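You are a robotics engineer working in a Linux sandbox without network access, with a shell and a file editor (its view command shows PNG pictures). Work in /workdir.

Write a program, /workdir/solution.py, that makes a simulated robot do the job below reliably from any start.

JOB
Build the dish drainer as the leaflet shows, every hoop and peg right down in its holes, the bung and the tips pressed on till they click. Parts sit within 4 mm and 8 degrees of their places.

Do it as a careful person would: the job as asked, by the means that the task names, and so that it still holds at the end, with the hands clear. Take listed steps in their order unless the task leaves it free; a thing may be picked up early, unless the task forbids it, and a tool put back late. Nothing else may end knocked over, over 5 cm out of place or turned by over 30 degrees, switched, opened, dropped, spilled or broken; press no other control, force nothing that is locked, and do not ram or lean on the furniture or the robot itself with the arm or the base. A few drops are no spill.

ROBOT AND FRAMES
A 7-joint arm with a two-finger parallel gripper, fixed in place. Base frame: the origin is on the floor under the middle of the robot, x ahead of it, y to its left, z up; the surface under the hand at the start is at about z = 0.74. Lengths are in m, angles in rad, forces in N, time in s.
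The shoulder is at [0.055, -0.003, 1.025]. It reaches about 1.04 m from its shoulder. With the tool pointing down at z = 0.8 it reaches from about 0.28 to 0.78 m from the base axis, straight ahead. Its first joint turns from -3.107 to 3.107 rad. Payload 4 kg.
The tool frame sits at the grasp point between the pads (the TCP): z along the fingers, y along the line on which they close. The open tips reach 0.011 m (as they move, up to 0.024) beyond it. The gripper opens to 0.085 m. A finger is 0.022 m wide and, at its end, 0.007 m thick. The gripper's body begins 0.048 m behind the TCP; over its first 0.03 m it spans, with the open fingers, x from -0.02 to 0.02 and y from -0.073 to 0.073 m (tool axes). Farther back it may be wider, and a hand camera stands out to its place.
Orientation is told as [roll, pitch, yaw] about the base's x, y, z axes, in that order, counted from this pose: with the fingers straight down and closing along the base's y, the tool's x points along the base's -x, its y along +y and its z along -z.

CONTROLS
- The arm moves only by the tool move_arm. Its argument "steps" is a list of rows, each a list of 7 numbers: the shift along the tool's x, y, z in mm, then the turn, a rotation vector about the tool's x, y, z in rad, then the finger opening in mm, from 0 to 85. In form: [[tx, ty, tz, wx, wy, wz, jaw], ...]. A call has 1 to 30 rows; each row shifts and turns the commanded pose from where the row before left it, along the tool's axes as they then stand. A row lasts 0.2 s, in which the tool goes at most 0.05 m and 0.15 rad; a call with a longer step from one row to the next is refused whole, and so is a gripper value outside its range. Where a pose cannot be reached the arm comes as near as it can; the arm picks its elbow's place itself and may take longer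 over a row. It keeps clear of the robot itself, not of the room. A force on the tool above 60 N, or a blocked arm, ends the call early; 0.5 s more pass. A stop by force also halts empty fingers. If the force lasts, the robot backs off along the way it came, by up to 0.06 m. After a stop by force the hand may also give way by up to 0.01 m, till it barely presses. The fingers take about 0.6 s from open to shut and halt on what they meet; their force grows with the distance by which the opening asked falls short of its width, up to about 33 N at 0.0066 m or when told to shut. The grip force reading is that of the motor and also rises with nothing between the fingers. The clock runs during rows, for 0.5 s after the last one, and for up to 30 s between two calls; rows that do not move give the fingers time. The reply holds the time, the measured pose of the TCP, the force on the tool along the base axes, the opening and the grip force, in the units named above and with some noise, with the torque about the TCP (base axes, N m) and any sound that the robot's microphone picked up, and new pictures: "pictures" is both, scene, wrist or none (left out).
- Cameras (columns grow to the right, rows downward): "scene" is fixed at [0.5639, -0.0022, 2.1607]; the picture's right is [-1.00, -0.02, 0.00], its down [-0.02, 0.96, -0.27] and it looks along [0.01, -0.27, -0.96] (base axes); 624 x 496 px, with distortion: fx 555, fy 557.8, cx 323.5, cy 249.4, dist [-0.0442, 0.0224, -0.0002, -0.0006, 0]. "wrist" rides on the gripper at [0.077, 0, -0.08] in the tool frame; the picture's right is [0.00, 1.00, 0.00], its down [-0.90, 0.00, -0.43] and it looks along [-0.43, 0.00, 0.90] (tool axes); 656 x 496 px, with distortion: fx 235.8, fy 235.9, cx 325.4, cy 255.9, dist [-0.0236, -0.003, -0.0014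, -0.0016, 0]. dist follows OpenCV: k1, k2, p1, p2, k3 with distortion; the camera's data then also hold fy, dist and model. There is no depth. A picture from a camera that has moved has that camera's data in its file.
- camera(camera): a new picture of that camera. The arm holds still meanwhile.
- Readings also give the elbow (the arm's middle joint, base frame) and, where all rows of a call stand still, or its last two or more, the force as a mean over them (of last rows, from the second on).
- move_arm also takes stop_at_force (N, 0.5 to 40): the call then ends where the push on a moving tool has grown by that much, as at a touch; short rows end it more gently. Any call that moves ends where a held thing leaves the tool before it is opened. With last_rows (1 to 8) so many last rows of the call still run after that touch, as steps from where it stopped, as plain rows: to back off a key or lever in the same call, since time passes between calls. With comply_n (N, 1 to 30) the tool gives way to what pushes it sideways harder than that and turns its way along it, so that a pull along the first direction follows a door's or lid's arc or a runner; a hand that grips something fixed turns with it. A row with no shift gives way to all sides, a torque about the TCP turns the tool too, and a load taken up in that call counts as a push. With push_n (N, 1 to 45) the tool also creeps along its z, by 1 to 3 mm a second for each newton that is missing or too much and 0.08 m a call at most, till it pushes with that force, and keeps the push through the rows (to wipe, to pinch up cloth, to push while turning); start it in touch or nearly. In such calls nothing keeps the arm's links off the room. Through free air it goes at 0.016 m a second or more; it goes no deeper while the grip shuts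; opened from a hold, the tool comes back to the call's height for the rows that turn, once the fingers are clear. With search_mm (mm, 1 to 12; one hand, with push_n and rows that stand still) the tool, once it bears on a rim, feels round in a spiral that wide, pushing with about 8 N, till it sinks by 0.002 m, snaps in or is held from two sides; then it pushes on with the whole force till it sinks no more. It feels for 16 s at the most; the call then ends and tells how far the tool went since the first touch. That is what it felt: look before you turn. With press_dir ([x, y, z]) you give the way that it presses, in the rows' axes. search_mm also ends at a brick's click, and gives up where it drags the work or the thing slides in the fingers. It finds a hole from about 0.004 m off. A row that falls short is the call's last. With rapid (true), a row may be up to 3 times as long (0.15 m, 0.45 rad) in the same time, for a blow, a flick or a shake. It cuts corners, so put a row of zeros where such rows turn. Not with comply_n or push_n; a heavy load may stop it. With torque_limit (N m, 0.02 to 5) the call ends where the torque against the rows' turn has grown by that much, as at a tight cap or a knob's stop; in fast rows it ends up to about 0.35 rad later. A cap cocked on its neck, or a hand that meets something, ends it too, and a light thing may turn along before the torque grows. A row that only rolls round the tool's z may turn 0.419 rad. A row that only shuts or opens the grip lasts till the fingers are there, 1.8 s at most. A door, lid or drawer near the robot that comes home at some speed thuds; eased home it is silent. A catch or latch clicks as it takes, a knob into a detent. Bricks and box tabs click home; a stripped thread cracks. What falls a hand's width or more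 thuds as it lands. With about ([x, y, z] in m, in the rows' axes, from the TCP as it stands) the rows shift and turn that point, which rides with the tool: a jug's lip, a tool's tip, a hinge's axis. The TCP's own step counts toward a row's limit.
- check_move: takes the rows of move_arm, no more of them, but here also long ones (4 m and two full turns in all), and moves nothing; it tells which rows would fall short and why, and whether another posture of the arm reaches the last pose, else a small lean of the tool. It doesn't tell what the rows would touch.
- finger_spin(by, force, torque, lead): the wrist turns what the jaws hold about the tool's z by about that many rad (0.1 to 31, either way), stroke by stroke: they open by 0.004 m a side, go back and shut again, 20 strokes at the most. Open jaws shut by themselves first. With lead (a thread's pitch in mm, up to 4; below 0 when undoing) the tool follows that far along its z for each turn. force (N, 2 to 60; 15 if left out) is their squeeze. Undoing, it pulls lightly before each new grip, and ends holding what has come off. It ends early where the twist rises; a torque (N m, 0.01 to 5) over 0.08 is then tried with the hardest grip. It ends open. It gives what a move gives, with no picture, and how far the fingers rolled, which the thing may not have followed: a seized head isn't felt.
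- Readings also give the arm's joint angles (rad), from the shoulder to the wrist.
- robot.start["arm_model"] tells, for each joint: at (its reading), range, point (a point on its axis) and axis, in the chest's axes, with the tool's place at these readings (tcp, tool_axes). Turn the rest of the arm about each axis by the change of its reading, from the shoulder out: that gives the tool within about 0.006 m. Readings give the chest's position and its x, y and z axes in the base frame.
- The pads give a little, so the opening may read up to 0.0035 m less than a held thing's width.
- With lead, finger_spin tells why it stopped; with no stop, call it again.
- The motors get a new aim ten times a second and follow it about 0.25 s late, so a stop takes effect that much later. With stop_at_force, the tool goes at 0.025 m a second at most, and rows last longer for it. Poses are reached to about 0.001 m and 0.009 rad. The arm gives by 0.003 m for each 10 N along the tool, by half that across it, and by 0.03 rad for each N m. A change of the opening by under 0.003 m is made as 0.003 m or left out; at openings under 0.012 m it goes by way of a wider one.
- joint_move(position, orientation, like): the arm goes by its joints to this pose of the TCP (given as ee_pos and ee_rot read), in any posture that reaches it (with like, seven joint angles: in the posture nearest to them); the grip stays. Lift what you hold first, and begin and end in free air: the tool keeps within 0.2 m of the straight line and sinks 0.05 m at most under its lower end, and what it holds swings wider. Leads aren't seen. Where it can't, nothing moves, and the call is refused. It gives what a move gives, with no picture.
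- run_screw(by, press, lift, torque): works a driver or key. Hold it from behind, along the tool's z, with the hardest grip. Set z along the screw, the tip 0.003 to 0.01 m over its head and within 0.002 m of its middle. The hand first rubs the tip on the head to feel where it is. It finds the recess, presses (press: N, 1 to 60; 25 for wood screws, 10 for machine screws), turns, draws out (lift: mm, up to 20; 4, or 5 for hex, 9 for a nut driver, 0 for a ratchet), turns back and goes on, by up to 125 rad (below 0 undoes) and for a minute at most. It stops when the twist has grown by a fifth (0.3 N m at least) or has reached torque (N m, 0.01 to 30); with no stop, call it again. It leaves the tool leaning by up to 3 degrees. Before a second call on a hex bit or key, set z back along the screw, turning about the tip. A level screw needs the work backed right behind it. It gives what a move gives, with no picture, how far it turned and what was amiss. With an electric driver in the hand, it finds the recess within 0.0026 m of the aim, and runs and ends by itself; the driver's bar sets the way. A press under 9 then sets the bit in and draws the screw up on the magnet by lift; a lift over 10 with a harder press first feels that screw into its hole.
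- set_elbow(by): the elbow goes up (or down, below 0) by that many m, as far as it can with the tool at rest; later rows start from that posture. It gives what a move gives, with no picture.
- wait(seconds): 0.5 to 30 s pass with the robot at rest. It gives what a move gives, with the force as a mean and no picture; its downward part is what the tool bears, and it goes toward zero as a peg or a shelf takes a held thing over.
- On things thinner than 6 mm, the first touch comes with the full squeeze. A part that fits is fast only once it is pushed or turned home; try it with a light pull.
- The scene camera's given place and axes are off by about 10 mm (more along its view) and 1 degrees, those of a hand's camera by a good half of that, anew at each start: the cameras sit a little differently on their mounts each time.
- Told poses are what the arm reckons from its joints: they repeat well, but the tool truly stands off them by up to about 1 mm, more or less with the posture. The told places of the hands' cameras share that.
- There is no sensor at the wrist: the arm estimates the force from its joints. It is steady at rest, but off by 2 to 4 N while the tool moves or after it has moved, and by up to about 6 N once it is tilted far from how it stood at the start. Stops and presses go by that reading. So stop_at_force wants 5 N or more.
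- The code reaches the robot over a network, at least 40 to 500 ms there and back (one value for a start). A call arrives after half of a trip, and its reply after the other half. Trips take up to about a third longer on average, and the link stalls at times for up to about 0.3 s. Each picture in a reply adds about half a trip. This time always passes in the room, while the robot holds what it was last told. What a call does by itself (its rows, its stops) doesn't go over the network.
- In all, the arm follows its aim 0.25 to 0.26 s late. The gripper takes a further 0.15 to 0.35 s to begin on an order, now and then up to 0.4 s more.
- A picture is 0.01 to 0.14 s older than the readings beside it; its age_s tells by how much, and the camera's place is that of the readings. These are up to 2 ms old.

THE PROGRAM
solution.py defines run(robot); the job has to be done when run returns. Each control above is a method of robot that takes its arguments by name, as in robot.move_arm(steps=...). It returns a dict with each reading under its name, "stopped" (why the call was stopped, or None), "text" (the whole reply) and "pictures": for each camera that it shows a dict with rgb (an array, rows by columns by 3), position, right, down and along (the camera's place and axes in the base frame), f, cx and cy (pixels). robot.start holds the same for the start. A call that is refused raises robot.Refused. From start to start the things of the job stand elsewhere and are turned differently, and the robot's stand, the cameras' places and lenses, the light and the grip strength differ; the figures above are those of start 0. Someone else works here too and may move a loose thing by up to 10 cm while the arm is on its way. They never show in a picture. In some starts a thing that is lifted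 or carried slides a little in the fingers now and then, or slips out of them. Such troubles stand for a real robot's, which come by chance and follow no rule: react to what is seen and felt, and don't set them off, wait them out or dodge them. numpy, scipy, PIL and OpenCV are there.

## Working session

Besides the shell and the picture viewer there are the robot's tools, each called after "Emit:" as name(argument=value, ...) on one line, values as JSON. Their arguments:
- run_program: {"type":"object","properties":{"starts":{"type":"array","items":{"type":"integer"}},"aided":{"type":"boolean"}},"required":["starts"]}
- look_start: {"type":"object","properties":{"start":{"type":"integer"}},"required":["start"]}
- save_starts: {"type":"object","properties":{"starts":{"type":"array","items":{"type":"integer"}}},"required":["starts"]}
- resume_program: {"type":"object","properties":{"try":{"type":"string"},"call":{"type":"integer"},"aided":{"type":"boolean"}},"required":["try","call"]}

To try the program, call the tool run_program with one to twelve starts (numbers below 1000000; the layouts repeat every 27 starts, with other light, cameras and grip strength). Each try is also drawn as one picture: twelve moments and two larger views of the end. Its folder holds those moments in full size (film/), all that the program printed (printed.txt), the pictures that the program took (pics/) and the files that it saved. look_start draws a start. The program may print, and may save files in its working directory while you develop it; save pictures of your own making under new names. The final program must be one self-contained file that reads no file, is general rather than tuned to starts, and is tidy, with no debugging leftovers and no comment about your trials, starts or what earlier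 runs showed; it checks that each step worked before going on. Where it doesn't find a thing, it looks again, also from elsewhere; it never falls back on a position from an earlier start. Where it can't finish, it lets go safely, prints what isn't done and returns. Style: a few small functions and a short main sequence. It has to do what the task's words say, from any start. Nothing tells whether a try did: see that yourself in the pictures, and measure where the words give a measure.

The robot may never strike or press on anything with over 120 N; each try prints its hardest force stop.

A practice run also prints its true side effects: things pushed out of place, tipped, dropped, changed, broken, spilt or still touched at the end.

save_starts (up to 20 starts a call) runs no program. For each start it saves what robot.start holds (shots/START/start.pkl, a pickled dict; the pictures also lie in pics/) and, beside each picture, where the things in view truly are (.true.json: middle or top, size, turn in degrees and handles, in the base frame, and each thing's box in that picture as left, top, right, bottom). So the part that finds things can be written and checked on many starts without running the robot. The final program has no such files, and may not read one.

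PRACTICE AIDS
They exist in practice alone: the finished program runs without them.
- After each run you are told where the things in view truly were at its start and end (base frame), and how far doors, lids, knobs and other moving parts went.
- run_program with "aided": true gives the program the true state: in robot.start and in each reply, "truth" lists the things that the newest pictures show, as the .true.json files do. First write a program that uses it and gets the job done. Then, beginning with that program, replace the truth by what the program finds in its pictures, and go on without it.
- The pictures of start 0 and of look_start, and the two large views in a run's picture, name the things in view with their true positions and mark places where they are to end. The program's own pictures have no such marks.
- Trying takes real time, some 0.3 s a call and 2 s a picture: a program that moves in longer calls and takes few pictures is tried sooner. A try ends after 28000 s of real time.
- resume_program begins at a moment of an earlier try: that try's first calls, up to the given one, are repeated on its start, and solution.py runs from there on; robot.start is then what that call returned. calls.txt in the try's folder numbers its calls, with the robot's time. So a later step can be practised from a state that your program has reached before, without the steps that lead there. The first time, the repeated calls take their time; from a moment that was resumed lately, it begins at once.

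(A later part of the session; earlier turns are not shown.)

```bash
cd /workdir; cat src/p1_geometry.py src/p2_kit.py
```

```text
"""Builds the dish drainer. Lengths are in mm; a pose is a 4 x 4 matrix in the base frame."""
import contextlib
import copy
import itertools

import cv2
import numpy as np
from scipy.optimize import least_squares
from scipy.spatial.transform import Rotation

inv, norm, rad = np.linalg.inv, np.linalg.norm, np.radians


class Trouble(Exception):
    """A step did not work out."""


# ---------------------------------------------------------------- geometry

def pose(place=(0, 0, 0), rotvec=(0, 0, 0)):
    matrix = np.eye(4)
    matrix[:3, :3] = cv2.Rodrigues(np.array(rotvec, float))[0]
    matrix[:3, 3] = place
    return matrix


def shift(x=0, y=0, z=0):
    return pose((x, y, z))


def turn(x=0, y=0, z=0):
    """A rotation vector in degrees, as a pose."""
    return pose(rotvec=rad([x, y, z]))


def apply(matrix, points):
    return np.asarray(points, float) @ matrix[:3, :3].T + matrix[:3, 3]


def rotvec(matrix):
    return Rotation.from_matrix(matrix[:3, :3]).as_rotvec()


def lean(matrix):
    """The angle of a pose's z axis from the upright, in degrees."""
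    return np.degrees(np.arccos(np.clip(matrix[2, 2], -1, 1)))


def lying(matrix):
    return 45 < lean(matrix) < 165


def between(a, b, spacing):
    return np.linspace(a, b, int(norm(np.subtract(b, a)) / spacing) + 2)


def lathe(*profile):
    """Surface points of a convex solid of revolution, from its (radius, height) profile."""
    rings = np.vstack([between(a, b, 4) for a, b in zip(profile, profile[1:])])
    angles = np.linspace(0, 2 * np.pi, 20, endpoint=False)
    return np.array([(r * np.cos(a), r * np.sin(a), z) for r, z in rings for a in angles])


def rod(a, b, radius):
    along = np.subtract(b, a)
    slope = pose(a, (0, np.arctan2(along[0], along[2]), 0))
    return apply(slope, lathe((radius, 0), (radius, norm(along))))


def block(low, high, spacing=6):
    """Surface points of a box."""
    grid = np.stack(np.meshgrid(*[between(a, b, spacing) for a, b in zip(low, high)]), -1)
    return grid[(np.isclose(grid, low) | np.isclose(grid, high)).any(-1)]


def corners(boxes):
    """All the corners of some (low, high) boxes."""
    return boxes[:, list(itertools.product((0, 1), repeat=3)), range(3)].reshape(-1, 3)


def box_gap(boxes, points):
    """How far the points keep outside the boxes; negative where one is inside."""
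    if not len(points):
        return np.inf
    gaps = np.full((len(boxes), len(points)), -np.inf)
    for axis in range(3):
        along = points[:, axis]
        gaps = np.maximum(gaps, np.maximum(boxes[:, 0, axis, None] - along, along - boxes[:, 1, axis, None]))
    return gaps.min()


# ---------------------------------------------------------------- the kit
# The tray's frame: origin in the middle of its top, x along it to the right, y away from the robot.

TRAY_HEIGHT = 774
BOARD, TABLE = -24, -34
HOLES = np.array([(30, 72, 22), (-135, 72, 10), (-5, 72, 10)]
                 + [(-145 + 30 * i, y, 10) for y in (15, -75) for i in range(6)]
                 + [(x, y, 16) for y in (-5, -75) for x in (65, 140)], float)  # x, y, diameter
FIXTURES = np.array([
    [(-900, -265, -80), (570, 500, TABLE)], [(-400, -228, -80), (400, 124, BOARD)],
    [(-170, -105, -80), (170, 105, 0)],  # tray, then its four rims
    [(-170, -105, -80), (170, -100, 4)], [(-170, 100, -80), (170, 105, 4)],
    [(-170, -105, -80), (-165, 105, 4)], [(165, -105, -80), (170, 105, 4)],
    [(-369, 24, -80), (-211, 48, 21)], [(-388, -146, -80), (-196, -32, 17)],  # hoop racks
    [(203, -69, -80), (381, -39, 16)], [(333, 13, -80), (359, 79, 4)],  # peg and divider racks
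    [(115, -175, -80), (145, -145, -8)],  # bung holder
    [(660, -600, -80), (900, 500, 900)],  # wall
], float)
LEAFLET = shift(0, 115, TABLE) @ turn(x=-30), np.array([[(-330, 0, 0), (270, 1, 300)]])  # its frame and box
TOOL_DOWN = turn(y=180)
CAMERA_PLACE = (77, 0, -80)  # in the tool's frame


def finger_reach(opening):
    """How far the fingertips stand beyond the TCP."""
    return 11 + 0.93 * (np.sqrt(57.2 ** 2 - (opening / 2 - 4.9) ** 2) - 43.1)


def hand_boxes(opening):
    """The hand as boxes in the tool's frame: the fingers tightly, the rest with a margin."""
    half, tip = opening / 2, finger_reach(opening)
    finger = [(11, half, half + 7.5, tip - 38, tip), (11, half, half + 14.5, tip - 45, tip - 7),
              (20, half, half + 35, tip - 62, tip - 39), (20, half / 2, min(half + 50, 77), tip - 82, tip - 62)]
    boxes = [[(-x, y0, z0), (x, y1, z1)] for x, y0, y1, z0, z1 in finger]
    boxes += [[(-x, -y1, z0), (x, -y0, z1)] for x, y0, y1, z0, z1 in finger]
    boxes += [[(-22, -30, -90), (22, 30, -46)], [(-22, -75, -95), (22, 75, -56)], [(-40, -42, -110), (40, 42, -62)],
              [(-66, -26, -126), (-30, 26, -76)], [(-50, -50, -340), (50, 50, -98)],
              [(40, -20, -128), (109, 20, -66)], [(40, -50, -175), (90, 50, -120)]]
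    return np.array(boxes, float)


class Grip:
    """A way to hold a part at `point`, which then lies `side` off the pads' middle and `depth` in from the tips."""

    def __init__(self, point, width, attitude, side, depth):
        self.width, self.spot = width, (side, 0, finger_reach(width) - depth)
        self.tool = shift(*point) @ attitude @ TOOL_DOWN @ inv(shift(*self.spot))  # in the part's frame
        self.cost = max(0, 8 - min(depth, 11 - abs(side))) / 2 + abs(side) / 20


def grips(point, width, pitches, spots, rolls=(0,), spin=0):
    return [Grip(point, width, turn(z=spin) @ turn(x=roll) @ turn(y=pitch), *spot)
            for pitch, roll, spot in itertools.product(pitches, rolls, spots)]


class Kind:
    """A kind of part: convex pieces in a frame with the origin at its foot and z up as it is fitted.

    It slides `entry` into its seat, is surely in its hole from `caught` on, and goes the last `snap` with a click.
    It looks alike at all its `spins`. A slender one, standing in holes, may lean by `play` degrees about its x and y.
    """

    def __init__(self, name, pieces, paint, holds, entry, caught=6, snap=0, rests=(), spins=(0, 180), play=None):
        self.name, self.pieces, self.paint = name, pieces, paint
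        self.entry, self.caught, self.snap, self.play = entry, caught, snap, play
        self.spins = [turn(z=spin) for spin in spins]
        self.points = np.vstack(pieces)
        self.boxes = np.array([(piece.min(0), piece.max(0)) for piece in pieces])
        self.middle = np.array([0, 0, self.points[:, 2].max() / 2])
        self.grips = [g for g in holds if box_gap(hand_boxes(g.width + 3), apply(inv(g.tool), self.points)) > 0.9]
        self.pushers = grips(2 * self.middle, 0, range(-20, 21, 5), [(0, 0)])
        self.rests = [self.resting(rest) for rest in rests]

    def resting(self, attitude):
        """The pose with this attitude on the plane z = 0, with the middle over the origin."""
        centred = attitude @ shift(*-self.middle)
        return shift(z=-apply(centred, self.points)[:, 2].min()) @ centred

    def headings(self, rest, step):
        """The turns about the upright that make a difference to a resting pose."""
        return range(0, 1 if len(self.spins) > 2 and not lying(rest) else 360, step)


def hoop(name, span, height):
    bend = [(span - 20 + 20 * np.cos(a), 0, height - 23 + 20 * np.sin(a)) for a in rad([0, 30, 60, 90])]
    side = [(span, 0, 0)] + bend
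    path = side + [(-x, y, z) for x, y, z in side[::-1]]
    holds = grips((0, 0, height - 3), 6, range(-30, 31, 15), DEEP, rolls=range(-40, 41, 10))
    return Kind(name, [rod(a, b, 3) for a, b in zip(path, path[1:])], None, holds, entry=17, play=(1.5, 0.3))


def teal(red, green, blue):
    return np.clip((green - red) / (green + 0.08) / 0.2 - 0.5, 0, 1)


def dark(red, green, blue):
    dim = np.clip((0.42 - green + 3 * np.maximum(blue - red, 0)) / 0.12, 0, 1)
    return dim * np.clip((blue + 0.03) / (red + 0.03) / 0.15 - 4.6, 0, 1) * (1 - teal(red, green, blue))


TEAL, DARK = (teal, (-1, 1, 0)), (dark, (-1, -0.2, 0.2))  # a test of the colour; how it changes at an edge
ROUND, SLANTS = range(0, 360, 15), list(range(-30, 31, 10))
STEEP, ACROSS, INVERTED = ([sign * pitch for pitch in pitches for sign in (1, -1)]
                           for pitches in ((35, 45, 55), (75, 90, 105), (125, 135, 145, 165, 180)))
DEEP = [(0, 12)]
SHALLOW = [(side * (11 - depth), depth) for depth in (3, 4, 5, 7) for side in (-1, 0, 1)] + [(0, 10)]

TALL_HOOP, PLATE_HOOP = hoop('tall hoop', 65, 144), hoop('plate hoop', 45, 99)
PEG = Kind('peg', [lathe((5, 0), (6, 1), (6, 108)), lathe((4, 108), (4, 119), (3, 120))], None,
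           grips((0, 0, 98), 12, SLANTS, DEEP), entry=17, spins=ROUND, play=(1, 1))
DIVIDER = Kind('divider', [block((-1.5, -23, 0), (1.5, 23, 88)), block((-4, -14, 88), (4, 14, 106))], TEAL,
               grips((0, 0, 99), 8, range(-40, 41, 5), [(0, 10), (0, 7), (0, 4)], spin=90), entry=86,
               caught=10, play=(0.3, 3))
CUP = Kind('cup', [np.vstack([lathe((3, 0), (3, 90))[::2] + (x, y, 0) for x in (-34, 34) for y in (-23, 23)]
                             + [block((-34, -26, 0), (34, 26, 90), 9), block((-37, -23, 0), (37, 23, 90), 9)])], DARK,
           [grip for height, depth in ((76, 12), (83, 7)) for width, spin in ((54, 0), (76, 90))
            for grip in grips((0, 0, height), width, SLANTS + STEEP, [(0, depth)], spin=spin)],
           entry=17, caught=10, rests=[turn()])
BUNG = Kind('bung', [lathe((8, 0), (8.9, 1), (8.9, 16)), lathe((13.6, 16), (14, 17.5), (13.6, 19.2)),
                     lathe((6, 19), (6, 28)), lathe((6, 27), (7.9, 31), (7.9, 37), (6, 39.3))], DARK,
            grips((0, 0, 33), 16, SLANTS + STEEP + ACROSS, SHALLOW) + grips((0, 0, 6), 18, ACROSS, SHALLOW)
            + grips((0, 0, 18), 28, ACROSS, [(0, 7)]) + grips((0, 0, 19.5), 39, [0], [(0, 6)], rolls=(90, -90)),
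            entry=18, caught=10, snap=6, rests=[turn(), turn(y=90), turn(y=72), turn(y=108)], spins=ROUND)
TIP = Kind('tip', [lathe((8.8, 0), (8.8, 13), (8.2, 16), (6.5, 18.5), (4, 20.2), (1, 20.8))], TEAL,
           grips((0, 0, 8), 18, [-15, 15] + SLANTS + STEEP + ACROSS + INVERTED, SHALLOW),
           entry=10, caught=7.5, snap=5, rests=[turn(), turn(y=90), turn(y=135), turn(y=180)], spins=ROUND)


class Part:
    """One part. It belongs at `seat` on the part `base`, or else on the tray, and is packed at `rack`."""

    def __init__(self, kind, seat, rack=None, base=None):
        self.kind, self.seat, self.rack, self.base = kind, seat, rack, base
        self.pose, self.done, self.set_downs = None, False, []

    def points(self):
        return apply(self.pose, self.kind.points)


def leaflet_steps():
    """The parts in the leaflet's order; among equals, so that none is carried over another."""
    cup = Part(CUP, shift(115, 62, -17))
    hoops = [Part(PLATE_HOOP, shift(5 - 30 * i, -30, -17) @ turn(z=90), shift(-212 - 32 * i, -90, -20) @ turn(z=90))
             for i in range(6)]
    pegs = [Part(PEG, shift(x, y, -17), shift(223 + 46 * i, -54, -20))
            for i, (x, y) in enumerate([(65, -5), (65, -75), (140, -5), (140, -75)])]
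    return [Part(BUNG, shift(30, 72, -18)), cup, Part(DIVIDER, shift(z=4), shift(345, 46, -20), cup),
            Part(TALL_HOOP, shift(-70, 72, -17), shift(-290, 35, -20)), *hoops, *pegs,
            *[Part(TIP, shift(z=110), base=peg) for peg in pegs]]
```

```bash
cd /workdir; cat src/p3_camera.py src/p4_fit.py src/p5_hand.py
```

```text
# ---------------------------------------------------------------- pictures

class View:
    """A picture with its camera; `mount` corrects the camera's told pose and `white` its colours."""

    def __init__(self, picture, tool=None, opening=85, mount=np.eye(4), white=180):
        self.rgb = (picture['rgb'] / white).astype(np.float32)
        self.told = shift(*np.multiply(picture['position'], 1000) if tool is None else apply(tool, CAMERA_PLACE))
        self.told[:3, :3] = np.transpose([picture['right'], picture['down'], picture['along']])
        self.focal = np.array([picture['f'], picture.get('fy', picture['f'])])
        self.centre = np.array([picture['cx'], picture['cy']])
        self.dist = np.array(picture.get('dist', np.zeros(5)), float)
        self.tool, self.opening = tool, opening
        self.mount(mount)

    def mount(self, correction):
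        self.pose = self.told @ correction
        self.inverse = inv(self.pose)

    def seen_from(self, tool):
        """The same camera with the hand at another pose."""
        other = copy.copy(self)
        other.told, other.tool = tool @ inv(self.tool) @ self.pose, tool
        other.mount(np.eye(4))
        return other

    def project(self, points):
        local = apply(self.inverse, points)
        depth = np.maximum(local[..., 2], 1)
        x, y = np.clip(local[..., 0] / depth, -2, 2), np.clip(local[..., 1] / depth, -2, 2)
        k1, k2, p1, p2, k3 = self.dist
        r = x * x + y * y
        bulge = 1 + np.polyval([k3, k2, k1, 0], np.minimum(r, 3.5))
        bent = (x * bulge + 2 * p1 * x * y + p2 * (r + 2 * x * x), y * bulge + p1 * (r + 2 * y * y) + 2 * p2 * x * y)
        return np.stack(bent, -1) * self.focal + self.centre

    def on_level(self, pixels, height):
        """Where the rays through the pixels meet a level plane."""
        unit = ((np.asarray(pixels, float) - self.centre) / self.focal).reshape(-1, 1, 2)
        flat = cv2.undistortPoints(unit, np.eye(3), self.dist).reshape(-1, 2)
        rays = np.c_[flat, np.ones(len(flat))] @ self.pose[:3, :3].T
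        return self.pose[:3, 3] + rays * (height - self.pose[2, 3]) / np.minimum(rays[:, 2:], -1e-3)


def sample(image, pixels):
    pixels = np.asarray(pixels, np.float32)
    return cv2.remap(image, pixels[..., 0], pixels[..., 1], cv2.INTER_LINEAR)


def hole_points(tray):
    return apply(tray, HOLES * (1, 1, 0))


def spot_tray(view):
    """The tray's rough pose from the pattern of its holes, or None."""
    grey = cv2.GaussianBlur(view.rgb.mean(2), (0, 0), 0.7)
    ground = cv2.morphologyEx(grey, cv2.MORPH_CLOSE, np.ones((13, 13), np.uint8))
    _, _, stats, centres = cv2.connectedComponentsWithStats((grey < 0.82 * ground).astype(np.uint8))
    small = (stats[:, 4] >= 3) & (stats[:, 2:4].max(1) < 22) & (stats[:, 4] > 0.45 * stats[:, 2] * stats[:, 3])
    if small.sum() < 12:
        return None
    spots = view.on_level(centres[small], TRAY_HEIGHT)[:, :2] @ (1, 1j)
    model = HOLES[:, :2] @ (1, 1j)
    best = (11, None)
    for a, b in ((3, 8), (9, 14), (4, 13), (7, 18), (10, 17), (1, 16)):
        lengths = np.abs(spots[:, None] - spots) / abs(model[b] - model[a])
        for i, j in np.argwhere(np.abs(lengths - 1) < 0.05):
            placed = spots[i] + (model - model[a]) * (spots[j] - spots[i]) / (model[b] - model[a])
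            hits = (np.abs(placed[:, None] - spots).min(1) < 3.5).sum()
            if hits > best[0]:
                best = (hits, placed)
    if best[1] is None:
        return None
    spin = np.angle(np.vdot(model - model.mean(), best[1] - best[1].mean()))
    origin = best[1].mean() - model.mean() * np.exp(1j * spin)
    return pose((origin.real, origin.imag, TRAY_HEIGHT), (0, 0, spin))


def hole_centre(view, guess, diameter):
    """The middle of an empty hole near `guess`, or None where it is not in plain view."""
    grid = np.stack([*np.meshgrid(*[np.linspace(-1.2, 1.2, 61)] * 2), np.zeros((61, 61))], -1)
    radius, basis = norm(grid, axis=-1), grid + (0, 0, 1)
    for limit in (1.0, 0.85, 0.7, 0.7):
        patch = sample(view.rgb, view.project(guess + grid * diameter)).mean(2) + 0.01
        ring = (radius > limit) & (radius < limit + 0.2)
        shade = patch / np.maximum(basis @ np.linalg.lstsq(basis[ring], patch[ring], rcond=None)[0], 0.01)
        weight = np.clip((0.96 - shade) / 0.1, 0, 1) * (radius < limit)
        if weight.sum() < 150:
            return None
        guess = guess + diameter * np.tensordot(weight, grid, 2) / weight.sum()
    size = 2 * np.sqrt(weight.sum() / np.pi) * 0.04
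    return guess if shade[ring].std() < 0.04 and 0.85 < size < 1.15 else None


def seen_holes(view, tray):
    """The numbers and the measured places of the holes in view."""
    found = [(i, hole_centre(view, point, HOLES[i, 2])) for i, point in enumerate(hole_points(tray))]
    found = [(i, point) for i, point in found if point is not None]
    return [i for i, _ in found], np.array([point for _, point in found]).reshape(-1, 3)


def adjust(views, tray):
    """The camera's mount and the tray's pose that fit the holes seen from several sides, or None."""
    def unpack(x):
        """The unknowns: the mount, the tray and, for each view, how far the arm stood off its reading."""
        mount = pose(x[:3], x[3:6] / 200)
        for view, error in zip(views, x[10:].reshape(-1, 3)):
            view.mount(mount @ shift(*error))
        return mount, tray @ pose(x[6:9], (0, 0, x[9] / 200))

    def errors(x):
        holes = hole_points(unpack(x)[1])
        misses = [view.project(holes[numbers]) - pixels for view, numbers, pixels in sightings]
        return np.r_[np.concatenate(misses).ravel(), x[:10] / 40, x[8] / 2, x[10:] / 2]

    x = np.zeros(10 + 3 * len(views))
    for _ in range(4):
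        found = [(view, *seen_holes(view, unpack(x)[1])) for view in views]
        sightings = [(view, numbers, view.project(points)) for view, numbers, points in found]
        x = least_squares(errors, x, loss='soft_l1', f_scale=0.5).x
    if sum(len(numbers) >= 6 for _, numbers, _ in sightings) < 4 or np.median(np.abs(errors(x))) > 0.6:
        return None
    return unpack(x)

# ---------------------------------------------------------------- finding parts in pictures

def hidden(view, points, solids):
    """Which points lie outside the picture or behind the hand or a solid; a solid is (frame, boxes)."""
    pixels = view.project(points)
    unseen = ((pixels < 4) | (pixels > np.array(view.rgb.shape[1::-1]) - 5)).any(1)
    for frame, boxes in solids + [(view.tool, hand_boxes(view.opening)[:11])]:
        eye, ends = apply(inv(frame), view.pose[:3, 3]), apply(inv(frame), points)
        rays = ends - eye + 1e-9
        low, high = (boxes[:, 0, None] - eye) / rays, (boxes[:, 1, None] - eye) / rays
        enter, leave = np.minimum(low, high).max(-1), np.maximum(low, high).min(-1)
        unseen |= ((enter < leave) & (leave > 0) & (enter < 1 - 2 / norm(rays, axis=1))).any(0)
    return unseen


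def outline(view, kind, placed, solids):
    """Visible points on a part's outline (in its own frame) and their outward normals in the picture."""
    points, normals, hulls = [], [], []
    for piece in kind.pieces:
        pixels = view.project(apply(placed, piece))
        ring = cv2.convexHull(pixels.astype(np.float32), returnPoints=False)[:, 0]
        ring = np.r_[ring, ring[0]]
        sides = np.diff(pixels[ring], axis=0)
        lengths = norm(sides, axis=1) + 1e-9
        run, outward = np.r_[0, np.cumsum(lengths)], sides[:, ::-1] * (1, -1) / lengths[:, None]
        marks = np.arange(0.01, run[-1], max(2, run[-1] / 120))
        points.append(np.transpose([np.interp(marks, run, axis) for axis in piece[ring].T]))
        normals.append(outward[np.searchsorted(run, marks) - 1])
        hulls.append((outward, (outward * pixels[ring[:-1]]).sum(1)))
    points, normals = np.vstack(points), np.vstack(normals)
    beyond = view.project(apply(placed, points)) + normals
    covered = np.any([(beyond @ outward.T < offsets).all(1) for outward, offsets in hulls], axis=0)
    keep = ~covered & ~hidden(view, apply(placed, points), solids)
    return points[keep], normals[keep]


def nearest_edges(view, pixels, normals, paint, reach):
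    """For each pixel, how far out along its normal the part's edge lies, and how clear it is (0 to 1)."""
    steps = np.arange(-reach - 2.5, reach + 2.51, 0.5)
    colours = sample(view.rgb, pixels[:, None] + steps[:, None] * normals[:, None])
    change = (colours[:, 3:-6] - colours[:, 6:-3]) / (colours.mean((1, 2))[:, None, None] + 0.1)
    if paint:
        painted = paint[0](*colours.transpose(2, 0, 1))
        contrast = np.maximum(change @ paint[1], 0) * np.clip(2 * (painted[:, :-9] - painted[:, 9:]), 0, 1)
    else:
        contrast = norm(change, axis=-1) / 1.7
    steps = steps[:-9] + 2.25
    peak = (contrast * np.exp(-0.5 * (steps / reach) ** 2))[:, 1:-1].argmax(1) + 1
    before, top, after = (contrast[np.arange(len(peak)), peak + k] for k in (-1, 0, 1))
    nudge = np.clip(0.5 * (after - before) / np.maximum(2 * top - before - after, 1e-6), -1, 1)
    return steps[peak] + nudge * 0.5, np.clip(top / 0.08 - 0.3, 0, 1)


def fit(kind, prior, pivot, spread, views, solids, reaches=(6, 4, 2.5, 2), carried=False):
    """Fits a part's outline to the edges in the views. Returns its pose and the share of the outline found.

    The part may leave `prior` by about `spread` (three mm, three degrees) along the axes of `pivot`.
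    If it is `carried`, these poses are in the tool's frame. A seventh unknown is how far blur swells the outline.
    """
    def placed(x, view=None):
        own = pivot @ pose(x[:3], rad(x[3:6])) @ inv(pivot) @ prior
        return view.tool @ own if carried and view else own

    x, spread, support = np.zeros(7), np.array([*spread, 0.4]), 0
    for reach in reaches:
        normal, pull, found, total = np.diag(1 / spread ** 2), -x / spread ** 2, 0, 0
        for view in views:
            points, normals = outline(view, kind, placed(x, view), solids)
            if len(points) < 6:
                continue
            pixels = view.project(apply(placed(x, view), points))
            offsets, clear = nearest_edges(view, pixels + x[6] * normals, normals, kind.paint, reach)
            moved = [view.project(apply(placed(x + 0.1 * axis, view), points)) for axis in np.eye(6, 7)]
            slopes = np.vstack([((np.array(moved) - pixels) * normals).sum(-1) / 0.1, np.ones(len(points))])
            weights = clear / (1 + (3 * offsets / reach) ** 2) * min(1, 25 / len(points)) / 0.4 ** 2
            normal, pull = normal + slopes * weights @ slopes.T, pull + slopes * weights @ offsets
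            found, total = found + (clear * np.exp(-0.5 * (offsets / 0.8) ** 2)).sum(), total + len(points)
        x, support = x + np.linalg.solve(normal, pull), found / max(total, 25)
    return placed(x), support


def ground(tray, points):
    """The height of the table, the board or the tray under the points."""
    flat = apply(inv(tray), points)[..., None, :2]
    over = ((flat > FIXTURES[:3, 0, :2]) & (flat < FIXTURES[:3, 1, :2])).all(-1)
    return tray[2, 3] + np.where(over, FIXTURES[:3, 1, 2], TABLE).max(-1)


def fit_resting(kind, prior, views, solids, reaches=(6, 4, 2.5, 2), freedom=8):
    """Fits a part that rests on something: it may shift and spin, and rock a little."""
    pivot = pose(apply(prior, kind.middle), (0, 0, np.arctan2(-prior[0, 1], prior[1, 1])))
    rock = lean(prior) / 20 if lying(prior) else 1
    return fit(kind, prior, pivot, (freedom, freedom, 1.5, 1, rock, 2 * freedom), views, solids, reaches)


def mouth_seen(placed, views):
    """1 if a tip's dark hole shows where this pose has it, -1 if it does not, 0 if no view faces it."""
    rings = apply(placed, [lathe((radius, 0), (radius, 0)) for radius in (2, 7)])
    votes = []
    for view in views:
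        ray = placed[:3, 3] - view.pose[:3, 3]
        if ray @ placed[:3, 2] > 0.5 * norm(ray):
            hole, rim = np.median(sample(view.rgb, view.project(rings))[..., 1], axis=1)
            votes.append(np.clip((0.85 - hole / (rim + 0.01)) / 0.12, -1, 1))
    return np.mean(votes or [0])


def identify(kind, point, views, tray, solids):
    """How a part lies near `point`: the best of all its resting poses, and the share of its outline found."""
    def merit(guess):
        lowest = apply(guess[0], kind.points)[:, 2].min()
        return guess[1] - abs(lowest - floor) / 25 + (0.2 * mouth_seen(guess[0], views) if kind is TIP else 0)

    floor, guesses, reach = ground(tray, point), [], max(12, kind.middle[2] / 2)
    for rest in kind.rests:
        for spin in kind.headings(rest, 30):
            guess = shift(*point[:2], floor) @ turn(z=spin) @ rest
            guesses.append(fit_resting(kind, guess, views, solids, np.geomspace(reach, 3, int(reach / 3)), 15))
    guesses.sort(key=merit, reverse=True)
    return max((fit_resting(kind, guess, views, solids, (3, 2, 2, 2)) for guess, _ in guesses[:5]), key=merit)


def likely_places(kind, views, tray, solids):
    """Where the views agree on a patch of the part's colour and size, the likeliest first."""
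    grid = apply(tray, np.stack(np.meshgrid(np.arange(-500, 580, 4), np.arange(-248, 260, 4), 0), -1)[:, :, 0])
    grid[..., 2] = ground(tray, grid) + kind.middle[2]
    painted = np.array([kind.paint[0](*sample(view.rgb, view.project(grid)).transpose(2, 0, 1)) for view in views])
    likely = (painted > 0.3).sum(0) >= min(2, len(views))
    shown = np.array([~hidden(view, grid[likely], solids) for view in views])
    score = np.zeros(likely.shape, np.float32)
    score[likely] = (painted[:, likely] * shown).sum(0) / (shown.sum(0) + 0.3)
    radius = np.ptp(kind.points, axis=0).min() / 2 / 4
    score = cv2.GaussianBlur(score ** 2, (0, 0), 0.7 * radius)
    peaks = np.argwhere((score > 0.12) & (score == cv2.dilate(score, np.ones((int(3 * radius),) * 2))))
    return [grid[tuple(peak)] for peak in sorted(peaks, key=lambda peak: -score[tuple(peak)])]

# ---------------------------------------------------------------- the arm

SHOULDER = np.array([55, -3, 1025])
UPPER_ARM, FOREARM, WRIST = 421, 314, 310
NEAREST, FARTHEST = 285, 716


def wrist_offset(tool):
    return tool[:3, 3] - WRIST * tool[:3, 2] - SHOULDER


def wrist_joints(tool, roll=2.6):
    """The last two joint angles with the elbow up, or None out of comfortable reach."""
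    offset = wrist_offset(tool)
    distance, out = norm(offset), norm(offset[:2])
    if not NEAREST <= distance <= FARTHEST or out < 150:
        return None
    dip = np.arccos((distance ** 2 + FOREARM ** 2 - UPPER_ARM ** 2) / (2 * distance * FOREARM))
    slope = np.arctan2(offset[2], out) - dip
    forearm, under = np.array([(*offset[:2] / out * np.cos(angle), np.sin(angle))
                               for angle in (slope, slope - np.pi / 2)]) @ tool[:3, :3]
    bend, twist = np.arccos(np.clip(forearm[2], -1, 1)), np.arctan2(-forearm[1], forearm[0])
    return (bend, twist) if 0.25 < bend < 1.95 and abs(twist) < roll and under[2] > -0.3 * np.sin(bend) else None


def within_reach(tool):
    """The pose, moved level towards or away from the shoulder as far as the arm needs."""
    offset = wrist_offset(tool)
    low, high = np.sqrt(np.maximum(np.array([NEAREST + 2, FARTHEST - 2]) ** 2 - offset[2] ** 2, 160 ** 2))
    out = norm(offset[:2])
    return shift(*offset[:2] * (np.clip(out, low, high) / out - 1)) @ tool


def heading_and_tilt(tool):
    """Splits an attitude into a turn about the upright and a tilt (a level rotation vector)."""
    axis = np.cross((0, 0, -1), tool[:3, 2])
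    tilt = axis / max(norm(axis), 1e-9) * rad(lean(tool @ TOOL_DOWN))
    return rotvec(pose(rotvec=-tilt) @ tool @ TOOL_DOWN)[2], tilt


def glide(start, goal, step=30, long_way=False):
    """Poses in a straight line from start to goal, each within one row of the last."""
    (h0, t0), (h1, t1) = heading_and_tilt(start), heading_and_tilt(goal)
    spin = (h1 - h0 + np.pi) % (2 * np.pi) - np.pi
    spin -= long_way * np.sign(spin) * 2 * np.pi
    line = goal[:3, 3] - start[:3, 3]
    count = int(max(norm(line) / step, (abs(spin) + norm(t1 - t0)) / 0.13)) + 1
    return [pose(start[:3, 3] + s * line, t0 + s * (t1 - t0)) @ pose(rotvec=(0, 0, h0 + s * spin)) @ TOOL_DOWN
            for s in np.arange(1, count + 1) / count]


class Hand:
    """The arm and gripper. `aim` follows the commanded pose, `pose` is the measured one."""

    def __init__(self, robot):
        self.robot, self.jaw, self.mount, self.white, self.clicked = robot, 85, np.eye(4), 180, False
        self.read(robot.start)
        self.aim, self.view = self.pose, View(robot.start['pictures']['wrist'], self.pose)

    def read(self, reply):
        self.reply, self.width = reply, reply['gripper_width'] * 1000
        self.clicked |= 'snap' in reply.get('heard', '')
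        attitude = Rotation.from_euler('xyz', reply['ee_rot']).as_rotvec()
        self.pose = pose(np.multiply(reply['ee_pos'], 1000), attitude) @ TOOL_DOWN

    def call(self, control, **arguments):
        try:
            self.read(getattr(self.robot, control)(**arguments))
        except self.robot.Refused as refusal:
            raise Trouble(refusal) from None

    def follow(self, poses, jaws=None, **options):
        """Goes through the poses; returns why the arm stopped early, or None."""
        jaws = jaws or [self.jaw] * len(poses)
        self.jaw = jaws[-1]
        for first in range(0, len(poses), 30):
            chain = [self.aim] + poses[first:first + 30]
            steps = [inv(a) @ b for a, b in zip(chain, chain[1:])]
            rows = [[*map(float, step[:3, 3]), *map(float, rotvec(step)), float(jaw)]
                    for step, jaw in zip(steps, jaws[first:])]
            self.call('move_arm', steps=rows, **options)
            self.track(chain[-1])
            if self.reply['stopped']:
                return self.reply['stopped']
        return None

    def track(self, asked):
        """Estimates the commanded pose, round which the arm hunts a little."""
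        miss = inv(asked) @ self.pose
        gain = 1 if norm(miss[:3, 3]) > 1.3 else 0.2
        self.aim = asked @ pose(miss[:3, 3] * gain, rotvec(miss) * gain)

    def move(self, goal, step=30, **options):
        return self.follow(glide(self.aim, goal, step), **options)

    def press(self, force, inward=0):
        """Pushes down with that force, then eases off; returns the pose at full force.

        A slant `inward` makes up for the arm's outward give.
        """
        out = (self.pose[:3, 3] - SHOULDER) * (1, 1, 0)
        down = (-(inward * out / norm(out) + (0, 0, 1)) @ self.aim[:3, :3]).tolist()
        self.follow([self.aim] * 10, push_n=force, press_dir=down)
        deepest = self.pose
        self.follow([self.aim] * 7, push_n=3, press_dir=down)
        return deepest

    def open_to(self, opening):
        self.jaw = min(opening, 85)
        self.follow([self.aim])

    def look(self):
        self.call('wait', seconds=0.5)
        picture = self.robot.camera(camera='wrist')['pictures']['wrist']
        self.view = View(picture, self.pose, self.width, self.mount, self.white)
        return self.view

    def unwind(self):
        """Rolls the last joint to the middle of its range."""
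        roll = self.reply['joint angles'][6]
        self.follow([self.aim @ pose(rotvec=(0, 0, angle)) for angle in between(0, roll, 0.13)])

    def raise_elbow(self):
        if abs(self.reply['joint angles'][2]) > 0.6:
            self.call('set_elbow', by=0.15)
            self.track(self.aim)
```

```bash
cd /workdir; cat src/p6_plan.py src/p7_bench.py
```

```text
# ---------------------------------------------------------------- planning

def top_edges(low, high):
    ring = [(low[0], low[1]), (high[0], low[1]), (high[0], high[1]), (low[0], high[1]), (low[0], low[1])]
    return np.vstack([between((*a, high[2]), (*b, high[2]), 4) for a, b in zip(ring, ring[1:])])


EDGES = np.vstack([top_edges(*box) for box in FIXTURES[2:-1]] + [apply(LEAFLET[0], block(*LEAFLET[1][0], 14))])
STAND_OFF, MARGIN, UNFIT = 32, 12, -999


class Room:
    """Everything that the hand and the part `moved` have to keep clear of."""

    def __init__(self, tray, parts, moved=None):
        self.to_tray = inv(tray)
        others = [part.points() for part in parts if part is not moved and part.pose is not None]
        points = np.vstack([apply(tray, EDGES)] + others)
        points = points[np.unique(np.round(points / 2), axis=0, return_index=True)[1]]
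        self.points = np.vstack([points.T, np.ones(len(points))])
        self.solids = FIXTURES.copy()
        if any(part.kind is CUP and part.pose is None for part in parts):
            self.solids[0, 1, 2] = BOARD + CUP.points[:, 2].max()

    def gap(self, frame, boxes):
        """The clearance of boxes given in `frame`."""
        least = min(box_gap(self.solids, apply(self.to_tray @ frame, corners(boxes))), 15)
        if least < 0:
            return least
        local = inv(frame)[:3] @ self.points
        near = ((local > boxes[:, 0].min(0)[:, None] - 15) & (local < boxes[:, 1].max(0)[:, None] + 15)).all(0)
        return min(least, box_gap(boxes, local[:, near].T))

    def access(self, tool, opening, lift):
        """The hand's clearance at a pose, backing off from it and lifting from it."""
        way = [tool @ shift(z=1), tool @ shift(z=-12), tool @ shift(z=-STAND_OFF), shift(z=lift) @ tool]
        if any(wrist_joints(step) is None for step in way):
            return UNFIT
        boxes, least = hand_boxes(opening), 15
        for step in way:
            least = min(least, self.gap(step, boxes))
            if least < 0:
                break
        return least

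    def route(self, start, goal, openings, held=None):
        """The lowest clear way: the poses up, and those across and down.

        The jaws change from the first opening to the second on top. `held` is a part's kind and its pose in the tool.
        """
        first, second = map(hand_boxes, openings)
        both = np.vstack([first, second])

        def gap(tools, boxes):
            for tool in tools:
                yield min(self.gap(tool, boxes), self.gap(tool @ held[1], held[0].boxes) if held else 15)

        def clear(tools, boxes, end=None):
            need = min([MARGIN, *gap([end] if end is not None else [], boxes)]) - 1
            return all(found >= need for found in gap(tools, boxes))

        for height, long_way in itertools.product(np.arange(min(start[2, 3], goal[2, 3]), 1120, 15), (False, True)):
            up, over = (within_reach(shift(z=max(0, height - end[2, 3])) @ end) for end in (start, goal))
            across = [up] + [within_reach(step) for step in glide(up, over, long_way=long_way)] + [over]
            if (all(wrist_joints(step, 2.8) for step in across) and clear(across, both)
                    and clear(glide(start, up, 12), first, start) and clear(glide(over, goal, 12), second, goal)):
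                return glide(start, up), across + [over] * 3 * (abs(openings[0] - openings[1]) > 3) + glide(over, goal)
        raise Trouble('there is no clear way')


def strain(tool):
    """How awkward a pose is for the arm."""
    stretch = max(0, norm(wrist_offset(tool)) - 685)
    return (180 - lean(tool)) / 25 + abs(wrist_joints(tool)[1]) / 3 + stretch / 25


class Station:
    """A place where a part rests. `onward` scores the way from there to its seat."""

    def __init__(self, room, kind, placed):
        self.room, self.kind, self.onward, self.rated = room, kind, 0, {}
        self.likes = [placed @ spin for spin in kind.spins]

    def rate(self, grip):
        """How well a grip suits: (score, the part's pose, the opening round it)."""
        if grip not in self.rated:
            tools = [(like, like @ grip.tool) for like in self.likes]
            ways = [(strain(tool), like, tool) for like, tool in tools
                    if tool[2, 2] < -0.53 and not (lying(like) and abs(tool[2, 1]) > 0.33) and wrist_joints(tool)]
            best = (UNFIT, None, None)
            for (effort, like, tool), slack in itertools.product(sorted(ways, key=lambda way: way[0]), (14, 8)):
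                opening = min(grip.width + slack, 85)
                if best[0] < 3 + slack / 10 - effort:
                    gap = self.room.access(tool, opening, max(45, self.kind.entry + 12))
                    score = min(gap, 1 + gap / 2, 3) + slack / 10 - effort
                    best = (score, like, opening) if gap > 0.3 and score > best[0] else best
            self.rated[grip] = best
        return self.rated[grip]

    def best_carry(self, goals):
        """The best way from here to one of the goals: (score, grip, goal)."""
        best = (UNFIT / 2, None, None)
        for grip in self.kind.grips:
            goal = max(goals, key=lambda goal: goal.rate(grip)[0] + goal.onward)
            score = goal.rate(grip)[0] + goal.onward - grip.cost
            if score + 4.4 > best[0] and score + self.rate(grip)[0] > best[0]:
                best = (score + self.rate(grip)[0], grip, goal)
        return best


# ---------------------------------------------------------------- looking round

SURVEYS = [[(300, -130), (30, -160), (270, 50), (470, -110)], [(-250, -160), (-300, 40), (0, 20), (470, 100)]]


class Bench:
    """The hand, the tray and the parts as they were last seen."""

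    def __init__(self, robot):
        self.hand, self.tray, self.slide, self.parts = Hand(robot), None, np.eye(4), leaflet_steps()

    def room(self, moved=None):
        return Room(self.tray, self.parts, moved)

    def solids(self, sought=None):
        """What can hide the part `sought`."""
        return ([(self.tray, FIXTURES[2:]), (self.tray @ LEAFLET[0], LEAFLET[1])]
                + [(part.pose, part.kind.boxes) for part in self.parts if part is not sought and part.pose is not None])

    def seat_of(self, part):
        """Where the part belongs: upright, under the mouth of its base as that was last seen."""
        if part.base is None:
            return self.slide @ self.tray @ part.seat
        mouth = part.base.pose @ part.seat @ shift(z=part.kind.entry)
        return pose(mouth[:3, 3] - (0, 0, part.kind.entry), (0, 0, np.arctan2(mouth[1, 0], mouth[0, 0])))

    def travel(self, goal, part=None, held=None, opening=None):
        """Takes the hand, and the part that it holds at the pose `held`, to the goal by a clear way."""
        hand = self.hand
        hand.raise_elbow()
        width, jaw = (hand.width, hand.jaw) if opening is None else (opening, opening)
        rise, rest = self.room(part).route(hand.aim, goal, (hand.width, width), part and (part.kind, held))
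        stopped = hand.follow(rise + rest, [hand.jaw] * len(rise) + [jaw] * len(rest))
        if stopped or norm(hand.pose[:3, 3] - goal[:3, 3]) > 5:
            raise Trouble(stopped or 'the arm fell short')

    def viewpoints(self, points, count, distances, sought=None, pitches=(-20, 0, 20)):
        """Clear poses of the hand that show the points from well separated sides."""
        room, solids, camera = self.room(), self.solids(sought), copy.copy(self.hand.view)
        camera.opening = 85
        eye, target, options, chosen = inv(camera.tool) @ camera.pose, points.mean(0), [], []
        for heading, pitch, distance in itertools.product(range(0, 360, 30), pitches, distances):
            attitude = turn(z=heading) @ TOOL_DOWN @ turn(y=pitch)
            tool = within_reach(shift(*target - apply(attitude @ eye, (0, 0, distance))) @ attitude)
            if wrist_joints(tool) and room.gap(tool, hand_boxes(85)) > MARGIN:
                shown = 1 - hidden(camera.seen_from(tool), points, solids).mean()
                ray = target - apply(tool, eye[:3, 3])
                options.append((3 * shown - norm(ray) / 250 - strain(tool) / 4, ray / norm(ray), tool))
        if not options:
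            raise Trouble('there is no place to look from')
        for _ in range(count):
            chosen.append(max(options, key=lambda option: option[0] + min(
                [1.5 * norm(option[1] - other[1]) for other in chosen], default=0)))
        tools = sorted((tool for _, _, tool in chosen), key=lambda tool: wrist_joints(tool)[1])
        return tools if self.hand.reply['joint angles'][6] < 0 else tools[::-1]

    def look_from(self, tools):
        """Pictures from those of the poses that the hand gets to."""
        views = []
        for tool in tools:
            with contextlib.suppress(Trouble):
                self.travel(tool, opening=85)
                views.append(self.hand.look())
        return views or [self.hand.look()]

    def look_closely(self, part):
        size = 2 * part.kind.middle[2]
        return self.look_from(self.viewpoints(part.points()[::7], 3, (115 + size, 150 + size, 200 + size), part))

    def glimpses(self):
        """The first pictures, then more from a sweep high over the table."""
        hand = self.hand
        yield hand.view
        yield View(hand.robot.start['pictures']['scene'])
        for azimuth in (-45, -70, -20, 10, 40):
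            hand.move(turn(z=azimuth) @ shift(460, 0, 1040) @ turn(z=180) @ TOOL_DOWN)
            yield hand.look()

    def find_tray(self):
        """Measures the tray's pose, and on it the camera's mount and its white."""
        self.hand.unwind()
        for view in self.glimpses():
            self.tray = spot_tray(view)
            if self.tray is None:
                continue
            self.place_racked()
            views = self.look_from(self.viewpoints(hole_points(self.tray), 7, (210, 260), pitches=(-25, -5, 15)))
            found = adjust(views, next((tray for tray in map(spot_tray, views) if tray is not None), self.tray))
            if found:
                self.hand.mount, self.tray = found
                plain = apply(self.tray, block((-150, -60, 0), (40, 0, 0), 10))[None]
                self.hand.white *= np.median([sample(view.rgb, view.project(plain))[0] for view in views], (0, 1))
                self.place_racked()
                return
        raise Trouble('the tray is not to be seen')

    def place_racked(self):
        for part in self.parts:
            if part.rack is not None:
                part.pose = self.tray @ part.rack

    def survey(self):
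        """Finds out roughly where the loose parts are."""
        loose = [part for part in self.parts if part.rack is None and not part.done]
        views = []
        for targets in SURVEYS:
            for x, y in targets:
                patch = apply(self.tray, block((x - 70, y - 60, 0), (x + 70, y + 60, 0), 20))
                views += self.look_from(self.viewpoints(patch, 1, (280,), pitches=(-20, -10)))
            for part in loose:
                part.pose = None
            for part in sorted(loose, key=lambda part: -part.kind.middle[2]):
                self.spot(part, views, 0.25)
            if all(part.pose is not None for part in loose):
                return

    def spot(self, part, views, least, near=None):
        """Takes the likeliest match in the views for the part's pose, if `least` of its outline is found."""
        solids = self.solids(part)
        taken = [other.pose[:3, 3] for other in self.parts
                 if other is not part and other.kind is part.kind and other.pose is not None]
        places = [place for place in likely_places(part.kind, views, self.tray, solids)
                  if all(norm((place - other)[:2]) > 17 for other in taken)]
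        if near is not None:
            places.sort(key=lambda place: norm(place - near))
        for place in places[:3]:
            placed, support = identify(part.kind, place, views, self.tray, solids)
            if support > least:
                part.pose = placed
                return True
        return False

    def spot_in_hole(self, part, views):
        """Takes the part to stand loose in its hole, if it was last seen near that and the views agree."""
        loose = shift(z=part.kind.snap) @ self.seat_of(part)
        if norm((loose - part.pose)[:3, 3]) > 40:
            return False
        placed, support = fit_resting(part.kind, loose, views, self.solids(part), (8, 6, 4, 2.5, 2, 2))
        part.pose = placed if support > 0.55 else part.pose
        return support > 0.55

    def locate(self, part):
        """Measures a loose part's pose from close by, searching anew if it is not where it was."""
        for _ in range(3):
            if part.pose is not None:
                views = self.look_closely(part)
                if self.spot_in_hole(part, views) or self.spot(part, views, 0.45, apply(part.pose, part.kind.middle)):
                    return
            self.survey()
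        raise Trouble('it is not to be seen')
```

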